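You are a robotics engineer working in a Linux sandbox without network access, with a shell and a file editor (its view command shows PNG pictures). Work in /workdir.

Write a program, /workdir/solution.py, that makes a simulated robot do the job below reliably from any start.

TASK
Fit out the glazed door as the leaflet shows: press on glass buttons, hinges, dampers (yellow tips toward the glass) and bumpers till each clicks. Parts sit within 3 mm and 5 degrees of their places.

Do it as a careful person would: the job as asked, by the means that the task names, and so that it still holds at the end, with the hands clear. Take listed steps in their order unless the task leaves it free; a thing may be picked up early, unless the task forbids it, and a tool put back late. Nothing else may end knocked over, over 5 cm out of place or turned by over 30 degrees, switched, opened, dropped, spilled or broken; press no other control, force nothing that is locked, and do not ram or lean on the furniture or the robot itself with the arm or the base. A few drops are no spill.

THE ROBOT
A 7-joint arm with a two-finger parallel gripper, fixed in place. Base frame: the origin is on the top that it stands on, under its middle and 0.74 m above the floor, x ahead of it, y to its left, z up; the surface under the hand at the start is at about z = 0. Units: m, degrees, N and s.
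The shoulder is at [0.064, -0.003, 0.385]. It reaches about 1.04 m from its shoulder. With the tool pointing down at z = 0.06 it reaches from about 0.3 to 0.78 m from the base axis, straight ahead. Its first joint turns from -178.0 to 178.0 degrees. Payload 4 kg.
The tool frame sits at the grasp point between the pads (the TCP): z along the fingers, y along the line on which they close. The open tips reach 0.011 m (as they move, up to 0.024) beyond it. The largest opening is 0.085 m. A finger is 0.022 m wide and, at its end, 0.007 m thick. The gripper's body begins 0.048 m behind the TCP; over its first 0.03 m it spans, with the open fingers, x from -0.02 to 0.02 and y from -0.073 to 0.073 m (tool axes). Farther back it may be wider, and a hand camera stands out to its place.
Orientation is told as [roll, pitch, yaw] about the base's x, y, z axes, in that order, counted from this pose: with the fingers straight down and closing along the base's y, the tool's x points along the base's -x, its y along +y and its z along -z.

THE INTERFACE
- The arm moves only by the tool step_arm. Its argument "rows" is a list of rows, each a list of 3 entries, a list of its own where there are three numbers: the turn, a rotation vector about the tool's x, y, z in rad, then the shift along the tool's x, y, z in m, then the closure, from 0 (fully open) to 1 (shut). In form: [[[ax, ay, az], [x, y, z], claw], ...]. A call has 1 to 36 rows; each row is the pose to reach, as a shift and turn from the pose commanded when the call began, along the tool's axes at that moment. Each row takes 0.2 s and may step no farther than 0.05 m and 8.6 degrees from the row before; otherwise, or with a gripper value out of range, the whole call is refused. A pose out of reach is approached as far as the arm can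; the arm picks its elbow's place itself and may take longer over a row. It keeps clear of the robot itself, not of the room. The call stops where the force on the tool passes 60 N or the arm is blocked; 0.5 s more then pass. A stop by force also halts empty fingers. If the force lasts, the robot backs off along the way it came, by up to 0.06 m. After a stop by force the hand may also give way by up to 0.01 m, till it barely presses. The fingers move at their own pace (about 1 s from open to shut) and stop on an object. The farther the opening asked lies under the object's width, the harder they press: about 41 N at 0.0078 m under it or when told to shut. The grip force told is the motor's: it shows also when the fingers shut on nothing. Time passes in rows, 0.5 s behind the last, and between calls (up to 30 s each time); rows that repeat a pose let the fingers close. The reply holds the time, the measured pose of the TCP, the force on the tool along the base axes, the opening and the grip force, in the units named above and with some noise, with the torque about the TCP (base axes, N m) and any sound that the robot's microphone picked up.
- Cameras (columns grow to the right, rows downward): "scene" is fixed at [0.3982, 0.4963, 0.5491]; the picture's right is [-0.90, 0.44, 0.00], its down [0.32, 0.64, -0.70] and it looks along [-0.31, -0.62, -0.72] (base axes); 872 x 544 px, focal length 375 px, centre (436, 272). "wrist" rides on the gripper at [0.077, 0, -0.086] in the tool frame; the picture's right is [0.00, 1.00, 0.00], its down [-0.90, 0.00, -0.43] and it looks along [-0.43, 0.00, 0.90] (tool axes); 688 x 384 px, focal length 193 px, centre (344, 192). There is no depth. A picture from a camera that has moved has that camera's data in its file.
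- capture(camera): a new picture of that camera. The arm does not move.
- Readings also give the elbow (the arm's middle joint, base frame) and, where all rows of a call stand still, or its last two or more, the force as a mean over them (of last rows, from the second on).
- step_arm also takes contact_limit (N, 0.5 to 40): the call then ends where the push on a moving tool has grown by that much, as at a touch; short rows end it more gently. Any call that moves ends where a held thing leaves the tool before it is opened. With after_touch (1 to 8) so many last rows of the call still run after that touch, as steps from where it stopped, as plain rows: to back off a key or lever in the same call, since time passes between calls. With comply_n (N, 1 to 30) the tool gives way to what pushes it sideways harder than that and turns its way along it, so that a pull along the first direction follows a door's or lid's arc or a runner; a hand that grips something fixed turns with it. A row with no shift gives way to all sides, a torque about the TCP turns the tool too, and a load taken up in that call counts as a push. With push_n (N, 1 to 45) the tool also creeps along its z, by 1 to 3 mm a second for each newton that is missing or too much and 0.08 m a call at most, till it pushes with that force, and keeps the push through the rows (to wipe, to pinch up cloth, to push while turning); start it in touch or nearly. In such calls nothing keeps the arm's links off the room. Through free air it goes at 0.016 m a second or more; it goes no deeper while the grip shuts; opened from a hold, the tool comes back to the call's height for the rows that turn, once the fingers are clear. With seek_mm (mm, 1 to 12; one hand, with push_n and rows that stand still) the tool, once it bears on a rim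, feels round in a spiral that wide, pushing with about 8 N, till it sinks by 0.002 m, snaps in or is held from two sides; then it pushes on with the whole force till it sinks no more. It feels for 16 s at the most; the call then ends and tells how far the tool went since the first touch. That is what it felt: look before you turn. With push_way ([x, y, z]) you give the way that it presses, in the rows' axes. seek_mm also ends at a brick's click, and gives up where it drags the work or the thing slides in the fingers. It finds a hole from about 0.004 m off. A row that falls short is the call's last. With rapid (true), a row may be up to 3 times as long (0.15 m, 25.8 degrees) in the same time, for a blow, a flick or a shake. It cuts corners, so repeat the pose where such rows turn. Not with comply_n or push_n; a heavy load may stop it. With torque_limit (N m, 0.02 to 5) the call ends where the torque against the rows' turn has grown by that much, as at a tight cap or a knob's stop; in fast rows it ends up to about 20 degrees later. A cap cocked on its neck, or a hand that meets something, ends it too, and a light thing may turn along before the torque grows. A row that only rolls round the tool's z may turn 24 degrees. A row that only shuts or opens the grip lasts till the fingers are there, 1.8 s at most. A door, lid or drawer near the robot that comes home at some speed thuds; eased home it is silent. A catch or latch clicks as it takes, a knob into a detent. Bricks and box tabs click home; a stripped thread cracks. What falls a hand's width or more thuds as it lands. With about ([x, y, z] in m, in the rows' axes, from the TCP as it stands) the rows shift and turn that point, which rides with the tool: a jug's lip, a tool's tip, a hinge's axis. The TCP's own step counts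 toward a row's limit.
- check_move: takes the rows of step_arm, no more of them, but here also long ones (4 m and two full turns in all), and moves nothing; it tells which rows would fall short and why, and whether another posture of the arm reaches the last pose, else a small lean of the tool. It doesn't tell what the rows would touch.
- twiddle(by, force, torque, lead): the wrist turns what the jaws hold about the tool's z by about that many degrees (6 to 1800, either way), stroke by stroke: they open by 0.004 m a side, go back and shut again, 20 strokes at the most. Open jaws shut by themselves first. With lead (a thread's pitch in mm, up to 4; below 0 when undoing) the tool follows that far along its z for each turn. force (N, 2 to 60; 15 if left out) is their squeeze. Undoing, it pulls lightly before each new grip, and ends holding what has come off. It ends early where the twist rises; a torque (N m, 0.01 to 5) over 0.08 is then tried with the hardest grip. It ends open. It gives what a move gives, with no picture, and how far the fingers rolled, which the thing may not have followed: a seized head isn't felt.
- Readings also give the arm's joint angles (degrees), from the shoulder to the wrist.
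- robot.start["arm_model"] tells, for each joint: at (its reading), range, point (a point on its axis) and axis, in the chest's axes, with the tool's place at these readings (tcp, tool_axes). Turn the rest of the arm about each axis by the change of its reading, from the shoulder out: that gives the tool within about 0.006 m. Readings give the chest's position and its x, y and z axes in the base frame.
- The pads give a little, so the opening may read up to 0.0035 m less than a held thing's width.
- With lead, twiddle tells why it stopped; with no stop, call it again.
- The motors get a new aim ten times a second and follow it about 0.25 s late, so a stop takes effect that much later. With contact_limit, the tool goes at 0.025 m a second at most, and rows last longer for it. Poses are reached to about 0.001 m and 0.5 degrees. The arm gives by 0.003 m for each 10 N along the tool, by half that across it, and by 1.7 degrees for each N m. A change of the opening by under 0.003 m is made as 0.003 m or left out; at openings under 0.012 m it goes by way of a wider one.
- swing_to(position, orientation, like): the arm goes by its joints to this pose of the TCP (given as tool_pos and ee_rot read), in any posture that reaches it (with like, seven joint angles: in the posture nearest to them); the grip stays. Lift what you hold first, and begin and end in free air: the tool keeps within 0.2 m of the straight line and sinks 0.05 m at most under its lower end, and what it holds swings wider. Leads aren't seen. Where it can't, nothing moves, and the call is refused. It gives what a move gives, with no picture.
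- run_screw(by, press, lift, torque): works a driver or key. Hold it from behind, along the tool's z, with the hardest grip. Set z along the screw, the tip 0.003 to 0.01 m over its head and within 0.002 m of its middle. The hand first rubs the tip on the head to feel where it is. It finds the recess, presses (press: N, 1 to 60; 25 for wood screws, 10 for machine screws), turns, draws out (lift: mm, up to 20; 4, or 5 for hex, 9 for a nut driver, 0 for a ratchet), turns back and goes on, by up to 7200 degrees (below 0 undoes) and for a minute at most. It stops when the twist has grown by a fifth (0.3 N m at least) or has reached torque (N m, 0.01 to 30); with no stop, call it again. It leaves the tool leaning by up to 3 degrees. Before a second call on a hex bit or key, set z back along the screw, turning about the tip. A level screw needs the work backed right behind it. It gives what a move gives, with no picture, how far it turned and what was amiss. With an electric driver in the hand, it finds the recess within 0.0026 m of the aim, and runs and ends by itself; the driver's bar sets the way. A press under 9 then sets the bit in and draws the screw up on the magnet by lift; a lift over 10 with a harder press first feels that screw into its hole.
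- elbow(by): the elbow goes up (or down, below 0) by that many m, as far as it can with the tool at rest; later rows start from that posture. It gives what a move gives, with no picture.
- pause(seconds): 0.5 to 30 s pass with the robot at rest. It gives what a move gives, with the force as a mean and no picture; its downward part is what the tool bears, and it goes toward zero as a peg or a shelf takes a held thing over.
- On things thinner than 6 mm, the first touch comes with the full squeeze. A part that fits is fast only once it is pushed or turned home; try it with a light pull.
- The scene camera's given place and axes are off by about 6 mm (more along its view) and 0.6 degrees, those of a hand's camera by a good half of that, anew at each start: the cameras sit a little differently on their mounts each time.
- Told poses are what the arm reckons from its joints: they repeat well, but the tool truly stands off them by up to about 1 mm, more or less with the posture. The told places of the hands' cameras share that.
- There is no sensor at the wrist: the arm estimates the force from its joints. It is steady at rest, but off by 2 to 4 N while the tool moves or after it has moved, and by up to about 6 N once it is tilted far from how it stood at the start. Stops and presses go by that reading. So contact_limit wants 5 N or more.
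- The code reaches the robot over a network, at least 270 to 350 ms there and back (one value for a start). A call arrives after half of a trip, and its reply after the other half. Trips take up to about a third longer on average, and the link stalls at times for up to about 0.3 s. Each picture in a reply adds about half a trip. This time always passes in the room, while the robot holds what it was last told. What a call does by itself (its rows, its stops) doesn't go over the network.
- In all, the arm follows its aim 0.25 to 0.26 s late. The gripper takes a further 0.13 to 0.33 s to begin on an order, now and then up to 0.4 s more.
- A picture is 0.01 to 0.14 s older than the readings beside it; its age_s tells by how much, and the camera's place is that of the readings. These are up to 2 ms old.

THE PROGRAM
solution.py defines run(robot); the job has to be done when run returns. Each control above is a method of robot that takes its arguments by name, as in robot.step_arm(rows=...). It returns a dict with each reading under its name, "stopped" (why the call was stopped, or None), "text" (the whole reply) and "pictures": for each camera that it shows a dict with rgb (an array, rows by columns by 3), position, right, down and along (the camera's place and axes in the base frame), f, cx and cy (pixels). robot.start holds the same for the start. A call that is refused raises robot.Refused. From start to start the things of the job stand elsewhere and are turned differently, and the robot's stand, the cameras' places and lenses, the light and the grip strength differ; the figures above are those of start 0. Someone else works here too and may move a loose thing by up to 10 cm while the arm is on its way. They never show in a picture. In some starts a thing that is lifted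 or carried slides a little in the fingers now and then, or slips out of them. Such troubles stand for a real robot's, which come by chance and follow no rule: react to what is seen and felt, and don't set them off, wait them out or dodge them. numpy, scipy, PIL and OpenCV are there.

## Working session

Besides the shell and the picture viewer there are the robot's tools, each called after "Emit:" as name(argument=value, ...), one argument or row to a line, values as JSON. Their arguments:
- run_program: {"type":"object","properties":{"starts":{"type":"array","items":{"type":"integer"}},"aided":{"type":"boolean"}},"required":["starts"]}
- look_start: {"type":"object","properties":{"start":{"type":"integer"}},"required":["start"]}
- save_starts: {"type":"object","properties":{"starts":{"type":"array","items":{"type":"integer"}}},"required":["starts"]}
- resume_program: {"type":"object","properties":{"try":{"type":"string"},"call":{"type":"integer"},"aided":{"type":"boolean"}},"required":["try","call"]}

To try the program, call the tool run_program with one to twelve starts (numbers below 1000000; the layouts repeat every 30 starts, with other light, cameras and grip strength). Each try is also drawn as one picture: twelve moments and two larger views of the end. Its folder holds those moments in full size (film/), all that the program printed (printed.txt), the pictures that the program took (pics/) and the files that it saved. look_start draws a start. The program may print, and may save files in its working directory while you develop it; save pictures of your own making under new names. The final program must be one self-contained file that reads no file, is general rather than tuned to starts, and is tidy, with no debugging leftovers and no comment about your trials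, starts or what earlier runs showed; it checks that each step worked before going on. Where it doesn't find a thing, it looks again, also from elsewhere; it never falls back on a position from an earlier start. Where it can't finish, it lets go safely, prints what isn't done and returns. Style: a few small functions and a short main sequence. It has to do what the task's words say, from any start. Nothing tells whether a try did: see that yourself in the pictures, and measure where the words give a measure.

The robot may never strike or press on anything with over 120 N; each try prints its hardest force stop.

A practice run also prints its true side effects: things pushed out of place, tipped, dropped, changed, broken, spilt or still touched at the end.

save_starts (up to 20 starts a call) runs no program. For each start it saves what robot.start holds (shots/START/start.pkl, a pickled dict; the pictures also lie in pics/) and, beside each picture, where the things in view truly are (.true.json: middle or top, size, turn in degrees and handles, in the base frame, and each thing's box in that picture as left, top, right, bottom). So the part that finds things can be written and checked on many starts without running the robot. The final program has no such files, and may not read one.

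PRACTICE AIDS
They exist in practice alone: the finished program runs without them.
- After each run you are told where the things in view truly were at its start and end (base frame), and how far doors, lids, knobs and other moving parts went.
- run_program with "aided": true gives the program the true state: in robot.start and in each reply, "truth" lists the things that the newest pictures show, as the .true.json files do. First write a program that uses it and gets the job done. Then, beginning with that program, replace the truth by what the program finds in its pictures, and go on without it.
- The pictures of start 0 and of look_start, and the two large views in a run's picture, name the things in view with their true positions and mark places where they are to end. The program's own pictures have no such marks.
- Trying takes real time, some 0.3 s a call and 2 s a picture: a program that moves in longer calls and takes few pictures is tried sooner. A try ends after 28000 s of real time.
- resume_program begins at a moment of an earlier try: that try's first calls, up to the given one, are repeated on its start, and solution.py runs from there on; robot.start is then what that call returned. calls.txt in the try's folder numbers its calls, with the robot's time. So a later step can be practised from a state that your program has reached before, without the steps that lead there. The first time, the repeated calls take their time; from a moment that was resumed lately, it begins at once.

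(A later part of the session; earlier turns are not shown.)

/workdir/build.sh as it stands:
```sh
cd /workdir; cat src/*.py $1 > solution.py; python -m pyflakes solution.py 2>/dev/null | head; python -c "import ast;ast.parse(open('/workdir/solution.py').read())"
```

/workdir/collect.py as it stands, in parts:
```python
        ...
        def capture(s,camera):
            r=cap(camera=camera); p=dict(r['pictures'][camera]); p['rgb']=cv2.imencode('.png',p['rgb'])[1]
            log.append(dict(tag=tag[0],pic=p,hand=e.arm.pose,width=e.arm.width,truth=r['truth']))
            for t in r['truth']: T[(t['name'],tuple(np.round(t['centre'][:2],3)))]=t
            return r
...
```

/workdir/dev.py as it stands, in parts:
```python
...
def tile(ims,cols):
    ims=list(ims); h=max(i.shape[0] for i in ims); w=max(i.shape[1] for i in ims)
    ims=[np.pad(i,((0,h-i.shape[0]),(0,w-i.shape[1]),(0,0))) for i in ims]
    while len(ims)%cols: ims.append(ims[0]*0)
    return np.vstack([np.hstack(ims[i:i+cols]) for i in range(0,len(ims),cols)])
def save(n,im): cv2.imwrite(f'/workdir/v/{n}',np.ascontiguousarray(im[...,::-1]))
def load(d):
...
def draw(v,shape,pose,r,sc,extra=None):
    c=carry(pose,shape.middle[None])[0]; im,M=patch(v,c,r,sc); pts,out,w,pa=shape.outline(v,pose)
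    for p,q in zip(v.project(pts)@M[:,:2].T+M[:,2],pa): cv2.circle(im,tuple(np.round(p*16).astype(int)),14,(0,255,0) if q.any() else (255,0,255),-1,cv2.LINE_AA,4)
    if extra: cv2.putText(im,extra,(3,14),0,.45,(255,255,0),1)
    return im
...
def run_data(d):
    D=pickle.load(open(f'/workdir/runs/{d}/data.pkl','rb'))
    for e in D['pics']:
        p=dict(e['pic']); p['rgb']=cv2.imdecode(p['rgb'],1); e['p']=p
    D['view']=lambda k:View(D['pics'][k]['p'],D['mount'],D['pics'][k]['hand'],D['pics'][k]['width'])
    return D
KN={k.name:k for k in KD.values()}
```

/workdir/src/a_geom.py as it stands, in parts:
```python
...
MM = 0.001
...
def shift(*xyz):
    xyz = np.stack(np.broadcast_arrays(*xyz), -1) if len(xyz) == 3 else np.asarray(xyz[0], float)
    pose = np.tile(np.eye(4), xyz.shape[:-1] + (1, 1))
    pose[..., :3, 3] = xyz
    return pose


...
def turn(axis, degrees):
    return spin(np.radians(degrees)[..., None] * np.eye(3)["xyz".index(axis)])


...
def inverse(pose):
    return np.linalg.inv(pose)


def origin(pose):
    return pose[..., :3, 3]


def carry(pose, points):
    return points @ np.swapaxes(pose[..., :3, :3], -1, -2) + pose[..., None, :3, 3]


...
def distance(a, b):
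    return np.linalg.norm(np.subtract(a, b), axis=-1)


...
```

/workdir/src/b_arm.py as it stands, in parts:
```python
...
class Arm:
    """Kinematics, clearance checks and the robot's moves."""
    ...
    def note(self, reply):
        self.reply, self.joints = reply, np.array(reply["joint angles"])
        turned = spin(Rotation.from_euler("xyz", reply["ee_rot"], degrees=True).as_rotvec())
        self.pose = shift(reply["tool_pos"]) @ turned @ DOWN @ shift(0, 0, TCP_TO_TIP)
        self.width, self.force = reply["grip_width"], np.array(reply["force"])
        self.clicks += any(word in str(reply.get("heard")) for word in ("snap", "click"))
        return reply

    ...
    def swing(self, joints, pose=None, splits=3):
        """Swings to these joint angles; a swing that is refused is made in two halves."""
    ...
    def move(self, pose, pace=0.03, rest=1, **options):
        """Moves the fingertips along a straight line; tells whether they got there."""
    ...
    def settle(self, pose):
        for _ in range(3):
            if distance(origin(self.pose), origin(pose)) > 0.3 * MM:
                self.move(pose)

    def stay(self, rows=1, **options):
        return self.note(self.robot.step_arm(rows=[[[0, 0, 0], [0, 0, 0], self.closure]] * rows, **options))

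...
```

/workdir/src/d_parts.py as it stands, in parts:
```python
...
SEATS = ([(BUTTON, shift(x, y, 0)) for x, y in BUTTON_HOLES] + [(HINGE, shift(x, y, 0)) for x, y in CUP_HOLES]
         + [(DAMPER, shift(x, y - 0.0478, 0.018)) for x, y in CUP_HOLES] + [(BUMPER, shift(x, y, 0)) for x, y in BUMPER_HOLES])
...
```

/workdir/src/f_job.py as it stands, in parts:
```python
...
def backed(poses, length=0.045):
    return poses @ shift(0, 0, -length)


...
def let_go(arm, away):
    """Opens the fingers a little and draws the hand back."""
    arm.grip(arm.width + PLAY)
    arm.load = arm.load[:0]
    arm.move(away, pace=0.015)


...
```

```bash
cd /workdir; cat runs/019_start1/log.txt | cut -c1-250; echo; cat runs/019_start4/log.txt | cut -c1-250
```

```text
[41 c21 r20] door [ 0.36  -0.099  0.033] -90.01 [ 0.003  0.003 -0.007 -0.006 -0.005  0.002]
[162 c87 r74] survey [('button', 455, -346, 0.88), ('button', 532, -393, 0.87), ('button', 330, -542, 0.87), ('button', 199, -479, 0.86), ('button', 523, 253, 0.66), ('button', 188, 359, 0.64), ('damper', 387, 283, 0.67), ('damper', 354, 138, 0.63), 
[196 c97 r87] seen hinge [0.146 0.382 0.01 ] tilt 15 score 0.57 err [ 1.  -0.1 -1.2] true tilt 13 yaw -90.0
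[196 c97 r88]   plan seat 2.4 leans 5 20 grip [  0.  -38.2   4.9]
[214 c103 r93]   near True [0.506] err [ 1.  -0.1 -1.2] true tilt 13 yaw -90.0
[226 c110 r97]   picked w 0.016
[237 c116 r103]   held [ 0.  0.  0.  0. -0.  0.] err [-0.5  0.3 -2. ] true tilt 2 yaw -90.0
[257 c121 r114]   push 14 {'seek_mm': 3} F [-1.45, -0.34, 8.71] w 0.016  it sank and bears again, or [0.0005, 0.0011, -0.0011] [-0.3  1.   1.3  1.5 -0.2 -0.1]
[271 c131 r120]   inspect True 0.53 [-0.7  1.4  2.9  1.8 -1.4  0.3] err [-0.8 -0.3 -1.9] true tilt 2 yaw -90.0
[282 c138 r123]   push 25 {} F [-0.7, 0.0, 12.62] w 0.0387  None 0.0362
[296 c148 r128]   inspect True 0.51 [-0.5  1.7  3.1  1.9 -1.4  0.6] err [-0.8 -0.3 -1.9] true tilt 2 yaw -90.0
[302 c153 r133]     step_arm heard snap stopped None w 0.0376
[304 c153 r133]   push 40 {} F [-1.59, 1.11, 23.82] w 0.0376  None 0.0358
[304 c154 r134]     step_arm heard None stopped stopped in row 2: the held thing left the tool; the commanded pose is now the measured one w 0.0393
[319 c163 r139]   inspect True 0.52 [-0.2  1.4  1.2  0.4 -1.3  0.3] err [-0.8 -0.3 -0.9] true tilt 0 yaw -90.0
[319 c163 r139] DONE hinge
[334 c173 r147] seen hinge [0.481 0.254 0.01 ] tilt 14 score 0.55 err [ 0.6  0.3 -0.5] true tilt 13 yaw -66.0
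[334 c173 r147]   plan seat 1.3 leans 11 25 grip [ -0.  -39.2   5.9]
[343 c177 r150]   near True [0.488] err [ 0.6  0.3 -0.5] true tilt 13 yaw -66.0
[354 c184 r154]   picked w 0.016
[361 c189 r159]   held [ 0.  0. -0.  0. -0. -0.] err [ 0.5 -0.2 -0.4] true tilt 1 yaw -89.0
[386 c194 r174]   push 14 {'seek_mm': 3} F [-0.36, 0.27, 8.45] w 0.016  [-0.0009, 0.0008, -0.0007] [ 0.5 -0.3  1.8  0.6 -0.6 -1.5]
[401 c204 r180]   inspect True 0.49 [-0.3  0.2  2.2  1.2 -0.  -0.8] err [ 0.2 -0.3 -1.9] true tilt 2 yaw -91.0
[411 c211 r184]   push 25 {} F [0.42, -0.77, 13.03] w 0.0387  None 0.0385
[424 c221 r190]   inspect True 0.47 [-0.1  0.2  2.6  1.5  0.8 -0.7] err [ 0.2 -0.3 -1.9] true tilt 2 yaw -90.0
[433 c228 r194]     step_arm heard snap stopped None w 0.0372
[435 c228 r194]   push 40 {} F [-0.31, -1.18, 25.35] w 0.0372  None 0.0379
[435 c229 r195]     step_arm heard None stopped stopped in row 2: the held thing left the tool; the commanded pose is now the measured one w 0.0387
[448 c238 r201]   inspect True 0.47 [-0.   0.5  0.8 -0.   0.3 -0.7] err [ 0.2 -0.3 -0.9] true tilt 0 yaw -90.0
[448 c238 r201] DONE hinge
[461 c247 r207] seen damper [0.388 0.283 0.016] tilt 5 score 0.65 err [-0.4 -0.3 -1.9] true tilt 0 yaw 165.0
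[461 c247 r208]   plan seat 2.7 leans 25 25 grip [ 0.  -3.  -0.3]
[473 c253 r212]   near True [0.717] err [-0.6 -0.3 -1.7] true tilt 0 yaw 165.0
[482 c258 r215]   picked w 0.0224
[494 c264 r223]   held [-0.  0.  0.  0. -0. -0.] err [-0.2  0.7 -1.5] true tilt 0 yaw -89.0
[499 c269 r230]     step_arm heard snap stopped stopped in row 4: it sank and bears again, or is held from two sides; the commanded pose i w 0.0224
[505 c269 r230]   push 14 {'seek_mm': 3} F [-0.68, 1.12, 8.46] w 0.0224  it sank and bears again, or [-0.0021, 0.0011, 0.0002] [-1.4 -2.5 -0.8  0.1  0.1 -0.2]
[524 c281 r237]   inspect True 0.65 [-1.3 -2.6 -0.4  0.  -4.3 -0.3] err [ 2.7 -1.3 -0.1] true tilt 0 yaw -90.0
[524 c281 r237] DONE damper
[539 c291 r245] seen damper [0.352 0.14  0.013] tilt 17 score 0.67 err [-1.   0.3 -1.1] true tilt 16 yaw 158.0
[539 c291 r246]   plan seat 4.6 leans 36 30 grip [ 0.  -3.7 -0.5]
[552 c297 r250]   near True [0.437] err [-1.   0.3 -1.1] true tilt 16 yaw 158.0
[564 c304 r254]   picked w 0.0224
[570 c307 r260]     swing_to heard thud stopped the held thing left the tool; the commanded pose is now the measured one w 0.0
[573 c307 r260]   ! insert a swing fell short
[764 c409 r355] survey [('button', 533, -392, 0.9), ('button', 455, -346, 0.89), ('button', 329, -542, 0.87), ('button', 200, -479, 0.82), ('damper', 439, -6, 0.49), ('bumper', 435, -491, 0.6), ('bumper', 153, -343, 0.58)]
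[801 c417 r368] seen damper [ 0.441 -0.006  0.044] tilt 177 score 0.46 err [-0.4  0.7  0.4] true tilt 179 yaw -139.0
[813 c424 r375] seen damper [ 0.338 -0.46   0.009] tilt 9 score 0.39 err [ 141.4 -247.   -44.5] true tilt 0 yaw -90.0
[813 c424 r375]   ! locate no damper was found where one was expected

[41 c21 r21] door [ 0.36  -0.099  0.033] -90.0 [0.003 0.    0.005 0.01  0.003 0.002]
[176 c92 r82] survey [('button', 354, -531, 0.88), ('button', 414, -376, 0.87), ('button', 390, -322, 0.75), ('damper', 523, 240, 0.71), ('damper', 387, 229, 0.6), ('hinge', 221, 205, 0.59), ('hinge', 222, 283, 0.55), ('bumper', 71, -349, 0.65), ('bu
[210 c102 r93] seen hinge [0.221 0.205 0.021] tilt 2 score 0.52 err [-0.   0.1 -2.2] true tilt 0 yaw -91.0
[210 c102 r94]   plan seat 2.3 leans 18 20 grip [  0.  -38.2   4.9]
[226 c108 r99]   near True [0.543] err [-0.   0.1 -2.2] true tilt 0 yaw -91.0
[238 c115 r102]   picked w 0.0159
[246 c120 r107]   held [ 0.  0.  0.  0. -0.  0.] err [-0.5  0.7 -2.2] true tilt 2 yaw -90.0
[264 c125 r119]   push 14 {'seek_mm': 3} F [-1.11, -2.03, 7.63] w 0.0159  it sank and bears again, or [0.0001, 0.0009, -0.0011] [-0.4  0.2  0.5  0.9 -0.6  0.2]
[279 c135 r125]   inspect True 0.53 [-0.4  1.3  2.9  2.3 -1.7  0.2] err [-0.9 -0.4 -2.2] true tilt 2 yaw -90.0
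[290 c142 r129]   push 25 {} F [-0.7, 0.05, 12.9] w 0.0383  None 0.0368
[304 c152 r137]   inspect True 0.54 [-0.7  1.4  2.5  2.1 -1.9  0.4] err [-0.9  0.6 -2.2] true tilt 2 yaw -90.0
[314 c159 r141]     step_arm heard snap stopped None w 0.0368
[316 c159 r141]   push 40 {} F [-1.03, 1.76, 24.76] w 0.0368  None 0.0364
[316 c160 r141]     step_arm heard None stopped stopped in row 2: the held thing left the tool; the commanded pose is now the measured one w 0.0383
[330 c169 r147]   inspect True 0.52 [-0.3  1.2  0.8  0.6 -1.5  0.5] err [-0.9  0.6 -1.2] true tilt 0 yaw -90.0
[330 c169 r147] DONE hinge
[346 c177 r155] seen hinge [0.223 0.283 0.021] tilt 2 score 0.56 err [-0.4  0.4 -2.3] true tilt 0 yaw -91.0
[346 c177 r156]   plan seat 2.6 leans 28 30 grip [ -0.  -39.4   6.6]
[363 c184 r161]   near True [0.493] err [-0.4  0.4 -2.3] true tilt 0 yaw -91.0
[372 c189 r165]   picked w 0.0159
[379 c194 r168]   held [ 0.  0. -0.  0.  0. -0.] err [-0.3 -0.2 -2.1] true tilt 2 yaw -90.0
[396 c199 r177]   push 14 {'seek_mm': 3} F [0.09, -0.52, 7.75] w 0.0159  it sank and bears again, or [-0.0005, -0.0027, -0.0023] [ 2.3 -0.1 -0.5  0.1  0.6  0.6]
[410 c209 r184]   inspect True 0.46 [1.4 0.9 1.8 1.  0.8 0.7] err [-0.9  2.6 -2.2] true tilt 1 yaw -89.0
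[420 c216 r187]   push 25 {} F [1.15, -0.58, 13.1] w 0.0391  None 0.0381
[434 c226 r193]   inspect True 0.44 [1.2 0.8 1.9 1.6 0.1 0.1] err [-0.9  1.6 -2.2] true tilt 2 yaw -90.0
[443 c233 r197]     step_arm heard snap stopped None w 0.0371
[445 c233 r197]   push 40 {} F [0.45, 0.04, 25.31] w 0.0371  None 0.0374
[446 c235 r198]     step_arm heard None stopped stopped in row 3: the held thing left the tool; the commanded pose is now the measured one w 0.0383
[458 c243 r203]   inspect True 0.44 [ 1.1  0.6 -0.1 -0.   0.5 -0. ] err [-0.9  1.6 -1.2] true tilt 0 yaw -90.0
[458 c243 r203] DONE hinge
[470 c252 r210] seen damper [0.523 0.24  0.008] tilt 2 score 0.7 err [-0.9  0.7 -2.2] true tilt 0 yaw 110.0
[470 c252 r210]   plan seat 2.4 leans 5 5 grip [ 0.  -0.5  0. ]
[477 c256 r212]   near True [0.706] err [-1.   0.7 -2.1] true tilt 0 yaw 110.0
[486 c261 r216]   picked w 0.0223
[489 c263 r219]     swing_to heard thud stopped the held thing left the tool; the commanded pose is now the measured one w 0.0
[492 c263 r219]   ! insert a swing fell short
[690 c367 r319] survey [('button', 354, -532, 0.88), ('button', 414, -376, 0.87), ('button', 391, -323, 0.74), ('damper', 388, 229, 0.55), ('bumper', 71, -349, 0.58), ('bumper', 469, -524, 0.58), ('bumper', 334, -409, 0.51)]
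[730 c377 r331] seen damper [0.385 0.229 0.012] tilt 21 score 0.59 err [-0.9  0.9 -2. ] true tilt 23 yaw -12.0
[730 c377 r332]   plan seat 2.4 leans 19 15 grip [ 0.  -1.7 -0.3]
[744 c384 r336]   near True [0.563] err [-0.9  0.9 -2. ] true tilt 23 yaw -12.0
[756 c391 r340]   picked w 0.0223
[756 c392 r341]     swing_to heard thud stopped the held thing left the tool; the commanded pose is now the measured one w 0.0
[765 c396 r343]   ! in_hand the damper has left the fingers
[765 c396 r343]   ! insert the damper has left the fingers
```

```bash
cd /workdir; sed -n '256,266p;384,394p' runs/019_start4/calls.txt | cut -c1-330; echo; sed -n '298,309p' runs/019_start1/calls.txt | cut -c1-330; grep -n -i "left the tool" runs/0*/calls.txt | cut -c1-60 | head -20
```

```text
256 477.5 s capture
257 480.5 s step_arm
258 481.7 s step_arm
259 483.1 s step_arm
260 484.5 s step_arm
261 486.3 s step_arm
262 488.9 s swing_to
263 491.5 s swing_to
264 492.7 s step_arm
265 494.9 s swing_to
266 497.1 s step_arm
384 744.2 s capture
385 747.2 s step_arm
386 748.4 s step_arm
387 749.6 s step_arm
388 750.8 s step_arm
389 752.6 s step_arm
390 754.2 s step_arm
391 755.9 s step_arm
392 757.7 s swing_to
393 760.3 s swing_to
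394 762.9 s swing_to

298 555.5 s step_arm
299 556.7 s step_arm
300 557.9 s step_arm
301 559.1 s step_arm
302 560.7 s step_arm
303 562.1 s step_arm
304 563.7 s step_arm
305 566.3 s swing_to
306 570.2 s swing_to
307 572.9 s swing_to
308 574.1 s step_arm
309 577.5 s swing_to
```

View /workdir/runs/019_start4/film.png

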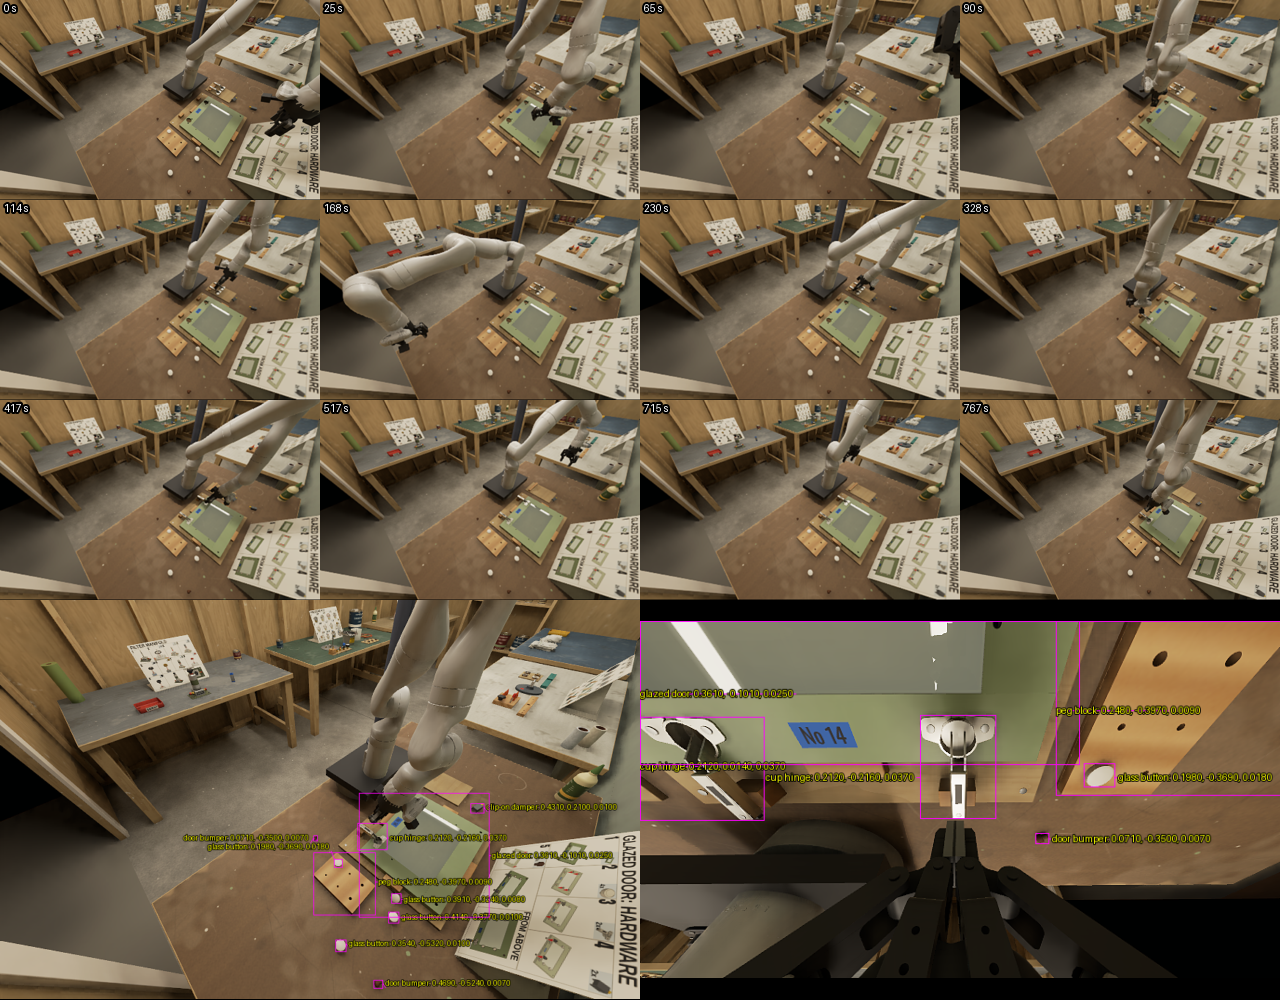

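```bash
cd /workdir; cat exp.py | head -30; cat > e1.py <<'EOF'

import pickle
def run(robot):
    print(list(robot.start.keys()))
    arm=Arm(robot); arm.closure=1.0; ims=[]
    def show(tag):
        r=robot.capture(camera='wrist'); ims.append(r['pictures']['wrist']['rgb'][100:300,244:444])
        t=[(t['centre'],t.get('tilt')) for t in r.get('truth',[]) if 'damper' in t['name'] and distance(t['centre'],origin(arm.pose))<.05]
        print(tag,arm.reply['time_s'],arm.width,arm.reply['grip_force'],arm.reply.get('heard'),arm.reply.get('stopped'),[((carry(inverse(arm.pose),np.array([c]))[0]*1e3).round(1),k) for c,k in t])
    show('start')
    arm.note(robot.pause(seconds=8)); show('pause')
    for k in range(8):
        arm.move(shift(-0.02,-0.02,0.015)@arm.pose); show('move')
        if arm.width<.01: break
    else:
      for k in range(4):
        j=arm.joints.copy(); j[0]+=15*(-1)**k; j[6]+=40*(-1)**k
        try: arm.swing(j)
        except Trouble as e: print(e)
        show('swing')
    cv2.imwrite('held.png',np.hstack(ims)[...,::-1])
EOF
sh build.sh e1.py
```

```text
import pickle,time
np.set_printoptions(precision=4,suppress=True,linewidth=200)
def seats(door):
    return {'glass button':[door@shift(x,y,0) for x,y in BUTTON_HOLES],'hinge':[door@shift(x,y,0) for x,y in CUP_HOLES],'damper':[door@shift(x,y-.0478,.018) for x,y in CUP_HOLES],'bumper':[door@shift(x,y,0) for x,y in BUMPER_HOLES]}
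def rel(a,b):
    d=inverse(a)@b; return np.r_[origin(d)*1e3,np.degrees(Rotation.from_matrix(d[:3,:3]).as_rotvec())].round(1)
def say(tag,arm):
    r=arm.reply; print('  ',tag,'t',r['time_s'],'F',r.get('mean force',r['force']),'w',r['grip_width'],r['stopped'],r.get('heard'),r.get('the tool went since the first touch'))
def pack(p): p=dict(p); p['rgb']=cv2.imencode('.png',p['rgb'])[1]; return p
def run(robot):
    arm=Arm(robot); b=Bench(arm); t0=time.time(); shots=[]
    b.find_door(); print('door',origin(b.door),time.time()-t0)
    b.survey({'glass button':4,'hinge':2,'damper':2,'bumper':2},False); print('survey',arm.reply['time_s'],time.time()-t0)
    pickle.dump(dict(door=b.door,mount=b.mount,boards=b.boards,loose=[(p.kind.name,p.pose,p.score) for p in b.loose],t=arm.reply['time_s']),open('state.pkl','wb'))
    sc=View(robot.start['pictures']['scene'])
    arm.grip(0)
    for x,y in ((.16,0),(-.16,0),(0,.11)):
        H=b.door@shift(x,y,.03)@turn('z',np.arange(0,360,30))@DOWN; way=arm.choose(H[:,None],np.zeros(12),0,b.boxes()); arm.travel(way,b.boxes())
        arm.move(raised(way.poses[0],-.026)); arm.stay(4,push_n=6); arm.stay(3); print('touch',arm.pose[2,3],arm.reply.get('mean force'),b.door[2,3]); arm.move(way.poses[0])
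    def snap(tag,kind,held,scene=False):
        shots.append(dict(tag=tag,kind=kind.name,hand=arm.pose,held=held,width=arm.width,scene=scene and pack(robot.capture(camera='scene')['pictures']['scene']),wrist=pack(robot.capture(camera='wrist')['pictures']['wrist'])))
        pickle.dump(dict(shots=shots,mount=b.mount,door=b.door),open('data.pkl','wb'))
    for kind,n in ((HINGE,0),(HINGE,1),(DAMPER,0),(DAMPER,1),(BUMPER,0),(BUMPER,1),(BUTTON,0)):
      try:
        p=[p for p in b.loose if p.kind is kind][0]; q=b.examine(p); b.loose=[x for x in b.loose if x is not p]
        seat=seats(b.door)[kind.name][n]; fitted=b.fitted; b.fitted=[]
        plan=plan_move(b,q,twins(kind,seat),b.door[2,3],kind.depth,kind.slack)
        if plan.grip is None: raise Trouble('no plan')
        print(kind.name,middle(q),round(q.score,2),'plan',round(plan.cost,2),round(lean_of(plan.pick.poses[1])),round(lean_of(plan.place.poses[1])),round(time.time()-t0))
```

Emit:
resume_program(
  try="019_start4",
  call=261,
  aided=true,
)

```text
start 4: the program ran to its end; ended at 524 s after 27 calls; force stops 0; side effects: none; picture: runs/020_start4/film.png
truly, at the start (base frame, m): glass button middle [0.198, -0.369, 0.018], turned 168.0 degrees; glass button middle [0.414, -0.377, 0.01], turned 51.0 degrees; glass button middle [0.354, -0.532, 0.01], turned 11.0 degrees; glass button middle [0.391, -0.324, 0.008], turned -114.0 degrees; cup hinge middle [0.223, 0.283, 0.023], turned -91.0 degrees; cup hinge middle [0.221, 0.205, 0.023], turned -91.0 degrees; clip-on damper middle [0.386, 0.228, 0.014], turned -12.0 degrees; clip-on damper middle [0.524, 0.239, 0.01], turned 110.0 degrees; door bumper middle [0.469, -0.524, 0.007], turned 65.0 degrees; door bumper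 middle [0.071, -0.35, 0.007], turned -52.0 degrees; leaflet middle [0.663, -0.124, 0.133], turned -88.0 degrees; glazed door middle [0.36, -0.1, 0.025], turned -90.0 degrees
truly, at the end (base frame, m): glass button middle [0.198, -0.369, 0.018], turned 168.0 degrees; glass button middle [0.414, -0.377, 0.01], turned 51.0 degrees; glass button middle [0.354, -0.532, 0.01], turned 11.0 degrees; glass button middle [0.391, -0.324, 0.008], turned -114.0 degrees; cup hinge middle [0.212, 0.014, 0.037], turned -90.0 degrees; cup hinge middle [0.212, -0.216, 0.037], turned -90.0 degrees; clip-on damper middle [0.386, 0.228, 0.014], turned -12.0 degrees; clip-on damper middle [0.342, 0.148, 0.015], turned -159.0 degrees; door bumper middle [0.469, -0.524, 0.007], turned 65.0 degrees; door bumper middle [0.071, -0.35, 0.007], turned -52.0 degrees; hinge board middle [0.263, 0.243, 0.012], turned -91.0 degrees; glazed door middle [0.361, -0.101, 0.025], turned -90.0 degrees; leaflet middle [0.663, -0.124, 0.133], turned -88.0 degrees
['stopped', 'text', 'time_s', 'tool_pos', 'ee_rot', 'force', 'wrist_torque', 'grip_width', 'grip_force', 'joint angles', 'elbow', "joints allow a turn about the tool's z of", 'chest position', 'chest axes', 'truth', 'pictures', 'arm_model']
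start 486.3 0.0223 35.3 None None [(array([-4.8,  0. , -4.6]), 0)]
pause 495.6 0.0223 35.7 None None [(array([-4.8, -0.1, -4.8]), 0)]
move 497.5 0.0223 35.8 None None [(array([-5.2,  0.2, -5.6]), 0)]
move 499.4 0.0223 35.4 None None [(array([-5.2,  0.5, -5.7]), 0)]
move 501.3 0.0223 36.0 None None [(array([-5.4, -0.2, -4.9]), 0)]
move 503.2 0.0223 35.8 None None [(array([-5.1, -0.4, -5. ]), 0)]
move 505.1 0.0223 35.6 None None [(array([-5.2, -0.4, -5.7]), 0)]
move 507.0 0.0223 35.6 None None [(array([-5. ,  0.5, -5.5]), 0)]
move 508.9 0.0223 35.4 None None [(array([-5.2,  0.3, -4.9]), 0)]
move 510.8 0.0223 35.8 None None [(array([-4.9,  0.3, -4.9]), 0)]
swing 514.3 0.0223 35.6 None None [(array([-5.3,  0.1, -5.4]), 3)]
a swing fell short
swing 516.7 0.0 27.0 thud the held thing left the tool; the commanded pose is now the measured one []
swing 520.1 0.0 26.7 None None []
swing 523.7 0.0 27.6 None None []
```

```bash
cd /workdir; cat > e1.py <<'EOF'

def run(robot):
    arm=Arm(robot); arm.closure=1.0
    def show(tag):
        print(tag,arm.reply['time_s'],arm.width,arm.reply['grip_force'],arm.reply.get('heard'),origin(arm.pose).round(3))
    arm.move(shift(-0.1,-0.1,0.06)@arm.pose); show('move'); home=arm.pose
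    for k in range(10):
        arm.move(shift(0,-.25*(k%2==0),0)@home@turn('z',60*(k%2==0)),pace=0.045); show('move')
        if arm.width<.01: return
    for k in range(6):
        j=arm.joints.copy(); j[0]+=15*(-1)**k
        try: arm.swing(j)
        except Trouble as e: print(e)
        show('swing1')
        if arm.width<.01: return
    for k in range(6):
        j=arm.joints.copy(); j[6]+=40*(-1)**k
        try: arm.swing(j)
        except Trouble as e: print(e)
        show('swing7')
        if arm.width<.01: return
EOF
sh build.sh e1.py
```

```text
(no output)
```

Emit:
resume_program(
  try="019_start4",
  call=261,
  aided=true,
)

```text
start 4: the program ran to its end; ended at 548 s after 23 calls; force stops 0; side effects: gd damper1 is still touched; picture: runs/021_start4/film.png
truly, at the start (base frame, m): glass button middle [0.198, -0.369, 0.018], turned 168.0 degrees; glass button middle [0.414, -0.377, 0.01], turned 51.0 degrees; glass button middle [0.354, -0.532, 0.01], turned 11.0 degrees; glass button middle [0.391, -0.324, 0.008], turned -114.0 degrees; cup hinge middle [0.223, 0.283, 0.023], turned -91.0 degrees; cup hinge middle [0.221, 0.205, 0.023], turned -91.0 degrees; clip-on damper middle [0.386, 0.228, 0.014], turned -12.0 degrees; clip-on damper middle [0.524, 0.239, 0.01], turned 110.0 degrees; door bumper middle [0.469, -0.524, 0.007], turned 65.0 degrees; door bumper middle [0.071, -0.35, 0.007], turned -52.0 degrees; leaflet middle [0.663, -0.124, 0.133], turned -88.0 degrees; glazed door middle [0.36, -0.1, 0.025], turned -90.0 degrees
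truly, at the end (base frame, m): glass button middle [0.198, -0.369, 0.018], turned 168.0 degrees; glass button middle [0.414, -0.377, 0.01], turned 51.0 degrees; glass button middle [0.354, -0.532, 0.01], turned 11.0 degrees; glass button middle [0.391, -0.324, 0.008], turned -114.0 degrees; cup hinge middle [0.212, 0.014, 0.037], turned -90.0 degrees; cup hinge middle [0.212, -0.216, 0.037], turned -90.0 degrees; clip-on damper middle [0.386, 0.228, 0.014], turned -12.0 degrees; clip-on damper middle [0.422, 0.138, 0.128], turned 109.0 degrees; door bumper middle [0.469, -0.524, 0.007], turned 65.0 degrees; door bumper middle [0.071, -0.35, 0.007], turned -52.0 degrees; hinge board middle [0.263, 0.243, 0.012], turned -91.0 degrees; glazed door middle [0.361, -0.101, 0.025], turned -90.0 degrees; leaflet middle [0.663, -0.124, 0.133], turned -88.0 degrees
move 488.5 0.0223 35.9 None [0.424 0.141 0.123]
move 491.6 0.0223 35.8 None [ 0.425 -0.11   0.123]
move 494.6 0.0223 35.9 None [0.425 0.141 0.123]
move 497.6 0.0223 36.6 None [ 0.425 -0.11   0.125]
move 500.6 0.0223 35.9 None [0.424 0.141 0.123]
move 503.8 0.0223 36.1 None [ 0.424 -0.11   0.123]
move 507.0 0.0223 36.0 None [0.424 0.141 0.123]
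move 510.1 0.0223 35.8 None [ 0.426 -0.11   0.122]
move 513.1 0.0223 35.3 None [0.424 0.141 0.123]
move 516.1 0.0223 36.3 None [ 0.425 -0.109  0.124]
move 519.1 0.0223 35.9 None [0.425 0.142 0.124]
swing1 520.8 0.0223 35.5 None [0.376 0.231 0.124]
swing1 522.6 0.0223 35.7 None [0.425 0.141 0.123]
swing1 524.3 0.0223 36.0 None [0.377 0.231 0.123]
swing1 525.9 0.0223 35.6 None [0.427 0.141 0.123]
swing1 527.6 0.0223 35.4 None [0.378 0.231 0.123]
swing1 529.3 0.0223 36.1 None [0.426 0.14  0.123]
swing7 532.4 0.0223 36.5 None [0.426 0.14  0.123]
swing7 535.4 0.0223 35.5 None [0.427 0.14  0.123]
swing7 538.4 0.0223 36.1 None [0.427 0.14  0.123]
swing7 541.5 0.0223 35.8 None [0.427 0.14  0.123]
swing7 544.6 0.0223 36.1 None [0.428 0.14  0.123]
swing7 547.6 0.0223 35.9 None [0.427 0.139 0.124]
```

```bash
cd /workdir; cat > t.py <<'EOF'
from dev import *
for d in ('019_start4','019_start1'):
    D=run_data(d); seen={}
    for k,e in enumerate(D['pics']):
        for t in e['truth'] or []:
            if 'damper' in t['name'] and e['tag']!='in_hand': seen.setdefault((tuple(t['centre']),t.get('tilt'),t['yaw']),[]).append(k)
    for a,b in seen.items(): print(a,b[0],b[-1],len(b),D['pics'][b[0]]['t'])
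    print(len(D['pics']))
D=run_data('019_start1'); ims=[]
for e in D['ev']:
    if e['what'] in('seen','inspect') and e['kind']=='damper' and (790<e['t']<805 or 520<e['t']<530):
        for k in e['pics']: ims.append(draw(D['view'](k),KN[e['kind']].shape,e['pose'],50,3.5,f"{e['what']} {e['t']:.0f}"))
save('a.png',tile(ims,3))
EOF
python t.py
```

```text
((0.386, 0.228, 0.014), 23, -12.0) 0 89 88 6.7
((0.524, 0.239, 0.01), 0, 110.0) 0 57 56 6.7
((0.7, 0.12, 0.01), 180, 117.0) 58 89 32 498.5
90
((0.388, 0.283, 0.018), 0, 165.0) 0 56 55 6.8
((0.353, 0.14, 0.014), 16, 158.0) 0 64 62 6.8
((0.197, -0.213, 0.054), 0, -90.0) 58 98 41 518.4
((0.441, -0.007, 0.044), 179, -139.0) 65 98 34 581.1
99
```

View /workdir/v/a.png

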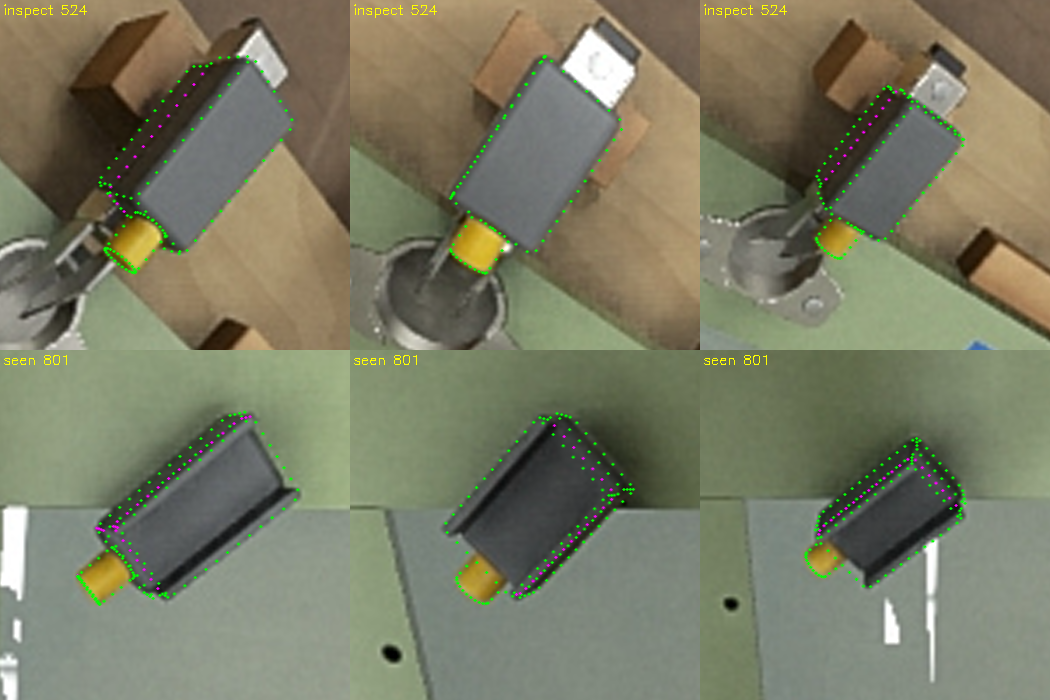

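```bash
cd /workdir; cat > e1.py <<'EOF'

import pickle
def run(robot):
    arm=Arm(robot); arm.closure=1.0
    D=pickle.load(open('/workdir/runs/019_start1/data.pkl','rb')); door=D['door']
    held=inverse(arm.pose)@[e for e in D['ev'] if e['what']=='held' and e['kind']=='damper'][0]['pose']
    seat=door@SEATS[6][1]
    def tr():
        r=robot.capture(camera='wrist'); T={n:min([t for t in r['truth'] if n in t['name']],key=lambda t:distance(t['centre'],origin(seat))) for n in('damper','cup hinge')}
        return [(t['centre'],t.get('tilt'),t['yaw']) for t in T.values()]
    for dy in DYS:
        H=seat@shift(0,dy*MM,0.008)@inverse(held); arm.move(H); arm.settle(H)
        arm.stay(6,push_n=20,push_way=(-arm.pose[2,:3]).tolist())
        print(dy,arm.reply.get('heard'),arm.force,(origin(inverse(seat)@arm.pose@held)*1e3).round(1),tr())
        if arm.clicks: break
        arm.move(H)
    let_go(arm,backed(arm.pose)); print(tr())
DYS=(9,7,6,5,4,3,2,1,0)
EOF
sh build.sh e1.py
```

```text
(no output)
```

Emit:
resume_program(
  try="019_start1",
  call=264,
  aided=true,
)

```text
start 1: the program ran to its end; ended at 572 s after 64 calls; force stops 0; side effects: none; picture: runs/022_start1/film.png
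truly, at the start (base frame, m): glass button middle [0.2, -0.479, 0.018], turned 9.0 degrees; glass button middle [0.33, -0.543, 0.01], turned -114.0 degrees; glass button middle [0.533, -0.393, 0.01], turned 6.0 degrees; glass button middle [0.455, -0.347, 0.01], turned -37.0 degrees; cup hinge middle [0.145, 0.382, 0.011], turned -90.0 degrees; cup hinge middle [0.48, 0.254, 0.011], turned -66.0 degrees; clip-on damper middle [0.388, 0.283, 0.018], turned 165.0 degrees; clip-on damper middle [0.353, 0.14, 0.014], turned 158.0 degrees; door bumper middle [0.435, -0.492, 0.007], turned 171.0 degrees; peg block middle [0.272, -0.419, 0.009], turned -88.0 degrees; glazed door middle [0.36, -0.1, 0.025], turned -90.0 degrees; leaflet middle [0.657, -0.127, 0.133], turned -91.0 degrees
truly, at the end (base frame, m): glass button middle [0.2, -0.479, 0.018], turned 9.0 degrees; glass button middle [0.33, -0.543, 0.01], turned -114.0 degrees; glass button middle [0.533, -0.393, 0.01], turned 6.0 degrees; glass button middle [0.455, -0.347, 0.01], turned -37.0 degrees; cup hinge middle [0.21, -0.215, 0.037], turned -90.0 degrees; cup hinge middle [0.211, 0.016, 0.037], turned -90.0 degrees; clip-on damper middle [0.2, -0.215, 0.054], turned -90.0 degrees; clip-on damper middle [0.353, 0.14, 0.014], turned 158.0 degrees; door bumper middle [0.153, -0.344, 0.007], turned -136.0 degrees; glazed door middle [0.359, -0.1, 0.025], turned -90.0 degrees; peg block middle [0.272, -0.419, 0.009], turned -88.0 degrees; leaflet middle [0.657, -0.127, 0.133], turned -91.0 degrees
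9 None [-2.   0.2 20.3] [-0.5  9.1 -1.1] [([0.209, -0.214, 0.054], 0, -90.0), ([0.21, -0.214, 0.037], 0, -90.0)]
7 None [-1.4  1.6 18.5] [ 0.1  7.  -1.2] [([0.207, -0.215, 0.054], 0, -90.0), ([0.21, -0.215, 0.037], 0, -90.0)]
6 None [-1.6  1.6 20.6] [ 0.   5.6 -1.2] [([0.206, -0.215, 0.054], 0, -90.0), ([0.21, -0.215, 0.037], 0, -90.0)]
5 None [-2.   1.3 18.4] [-0.3  5.7 -1.1] [([0.206, -0.215, 0.054], 0, -90.0), ([0.21, -0.215, 0.037], 0, -90.0)]
4 None [-0.7  0.7 19.6] [-0.4  4.7 -1.2] [([0.205, -0.214, 0.054], 0, -90.0), ([0.21, -0.214, 0.037], 0, -90.0)]
3 None [-0.7  0.7 18.5] [-0.1  3.2 -1.3] [([0.203, -0.215, 0.054], 0, -90.0), ([0.21, -0.215, 0.037], 0, -90.0)]
2 None [ 0.3 -0.6 19.4] [-0.4  2.6 -1.2] [([0.203, -0.214, 0.054], 0, -89.0), ([0.21, -0.215, 0.037], 0, -90.0)]
1 None [-1.2  0.4 21.1] [-0.3  1.  -1.3] [([0.201, -0.214, 0.054], 0, -89.0), ([0.21, -0.214, 0.037], 0, -90.0)]
0 None [-1.4  1.7 19. ] [-0.5 -0.6 -1.3] [([0.2, -0.214, 0.054], 0, -90.0), ([0.21, -0.214, 0.037], 0, -90.0)]
[([0.2, -0.215, 0.054], 0, -90.0), ([0.21, -0.215, 0.037], 0, -90.0)]
```

```bash
cd /workdir; sed -i 's/^DYS=.*/DYS=(-13,-11,-10,-9,-8,-7,-6,-5,-4,-3)/' e1.py; sh build.sh e1.py
```

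```text
(no output)
```

Emit:
resume_program(
  try="019_start1",
  call=264,
  aided=true,
)

```text
start 1: the program ran to its end; ended at 555 s after 50 calls; force stops 0; side effects: none; picture: runs/023_start1/film.png
truly, at the start (base frame, m): glass button middle [0.2, -0.479, 0.018], turned 9.0 degrees; glass button middle [0.33, -0.543, 0.01], turned -114.0 degrees; glass button middle [0.533, -0.393, 0.01], turned 6.0 degrees; glass button middle [0.455, -0.347, 0.01], turned -37.0 degrees; cup hinge middle [0.145, 0.382, 0.011], turned -90.0 degrees; cup hinge middle [0.48, 0.254, 0.011], turned -66.0 degrees; clip-on damper middle [0.388, 0.283, 0.018], turned 165.0 degrees; clip-on damper middle [0.353, 0.14, 0.014], turned 158.0 degrees; door bumper middle [0.435, -0.492, 0.007], turned 171.0 degrees; peg block middle [0.272, -0.419, 0.009], turned -88.0 degrees; glazed door middle [0.36, -0.1, 0.025], turned -90.0 degrees; leaflet middle [0.657, -0.127, 0.133], turned -91.0 degrees
truly, at the end (base frame, m): glass button middle [0.2, -0.479, 0.018], turned 9.0 degrees; glass button middle [0.33, -0.543, 0.01], turned -114.0 degrees; glass button middle [0.533, -0.393, 0.01], turned 6.0 degrees; glass button middle [0.455, -0.347, 0.01], turned -37.0 degrees; cup hinge middle [0.21, -0.215, 0.037], turned -90.0 degrees; cup hinge middle [0.211, 0.016, 0.037], turned -90.0 degrees; clip-on damper middle [0.196, -0.214, 0.054], turned -90.0 degrees; clip-on damper middle [0.353, 0.14, 0.014], turned 158.0 degrees; door bumper middle [0.153, -0.344, 0.007], turned -136.0 degrees; glazed door middle [0.359, -0.1, 0.025], turned -90.0 degrees; peg block middle [0.272, -0.419, 0.009], turned -88.0 degrees; leaflet middle [0.657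, -0.127, 0.133], turned -91.0 degrees
-13 None [ 0.   1.5 21.5] [ -0.1 -13.1   1.8] [([0.187, -0.214, 0.054], 0, -90.0), ([0.21, -0.214, 0.037], 0, -90.0)]
-11 None [-2.3  2.5 21.4] [ -0.2 -11.2   1.8] [([0.189, -0.214, 0.054], 0, -90.0), ([0.21, -0.214, 0.037], 0, -90.0)]
-10 None [-3.8  1.  18.7] [ -0.3 -10.5   1.7] [([0.19, -0.214, 0.054], 0, -90.0), ([0.21, -0.215, 0.037], 0, -90.0)]
-9 None [-3.3  1.3 18.6] [ 0.1 -9.2  1.8] [([0.191, -0.214, 0.054], 0, -90.0), ([0.21, -0.215, 0.037], 0, -90.0)]
-8 None [-1.4  0.7 19. ] [-0.1 -7.5  1.7] [([0.193, -0.214, 0.054], 0, -90.0), ([0.21, -0.215, 0.037], 0, -90.0)]
-7 None [-1.2  0.8 18.1] [ 0.1 -6.3  1.6] [([0.194, -0.214, 0.054], 0, -90.0), ([0.21, -0.215, 0.037], 0, -90.0)]
-6 snap [ 1.   1.  15.1] [-0.  -3.7  2. ] [([0.196, -0.214, 0.054], 0, -90.0), ([0.21, -0.215, 0.037], 0, -90.0)]
[([0.196, -0.214, 0.054], 0, -90.0), ([0.21, -0.215, 0.037], 0, -90.0)]
```

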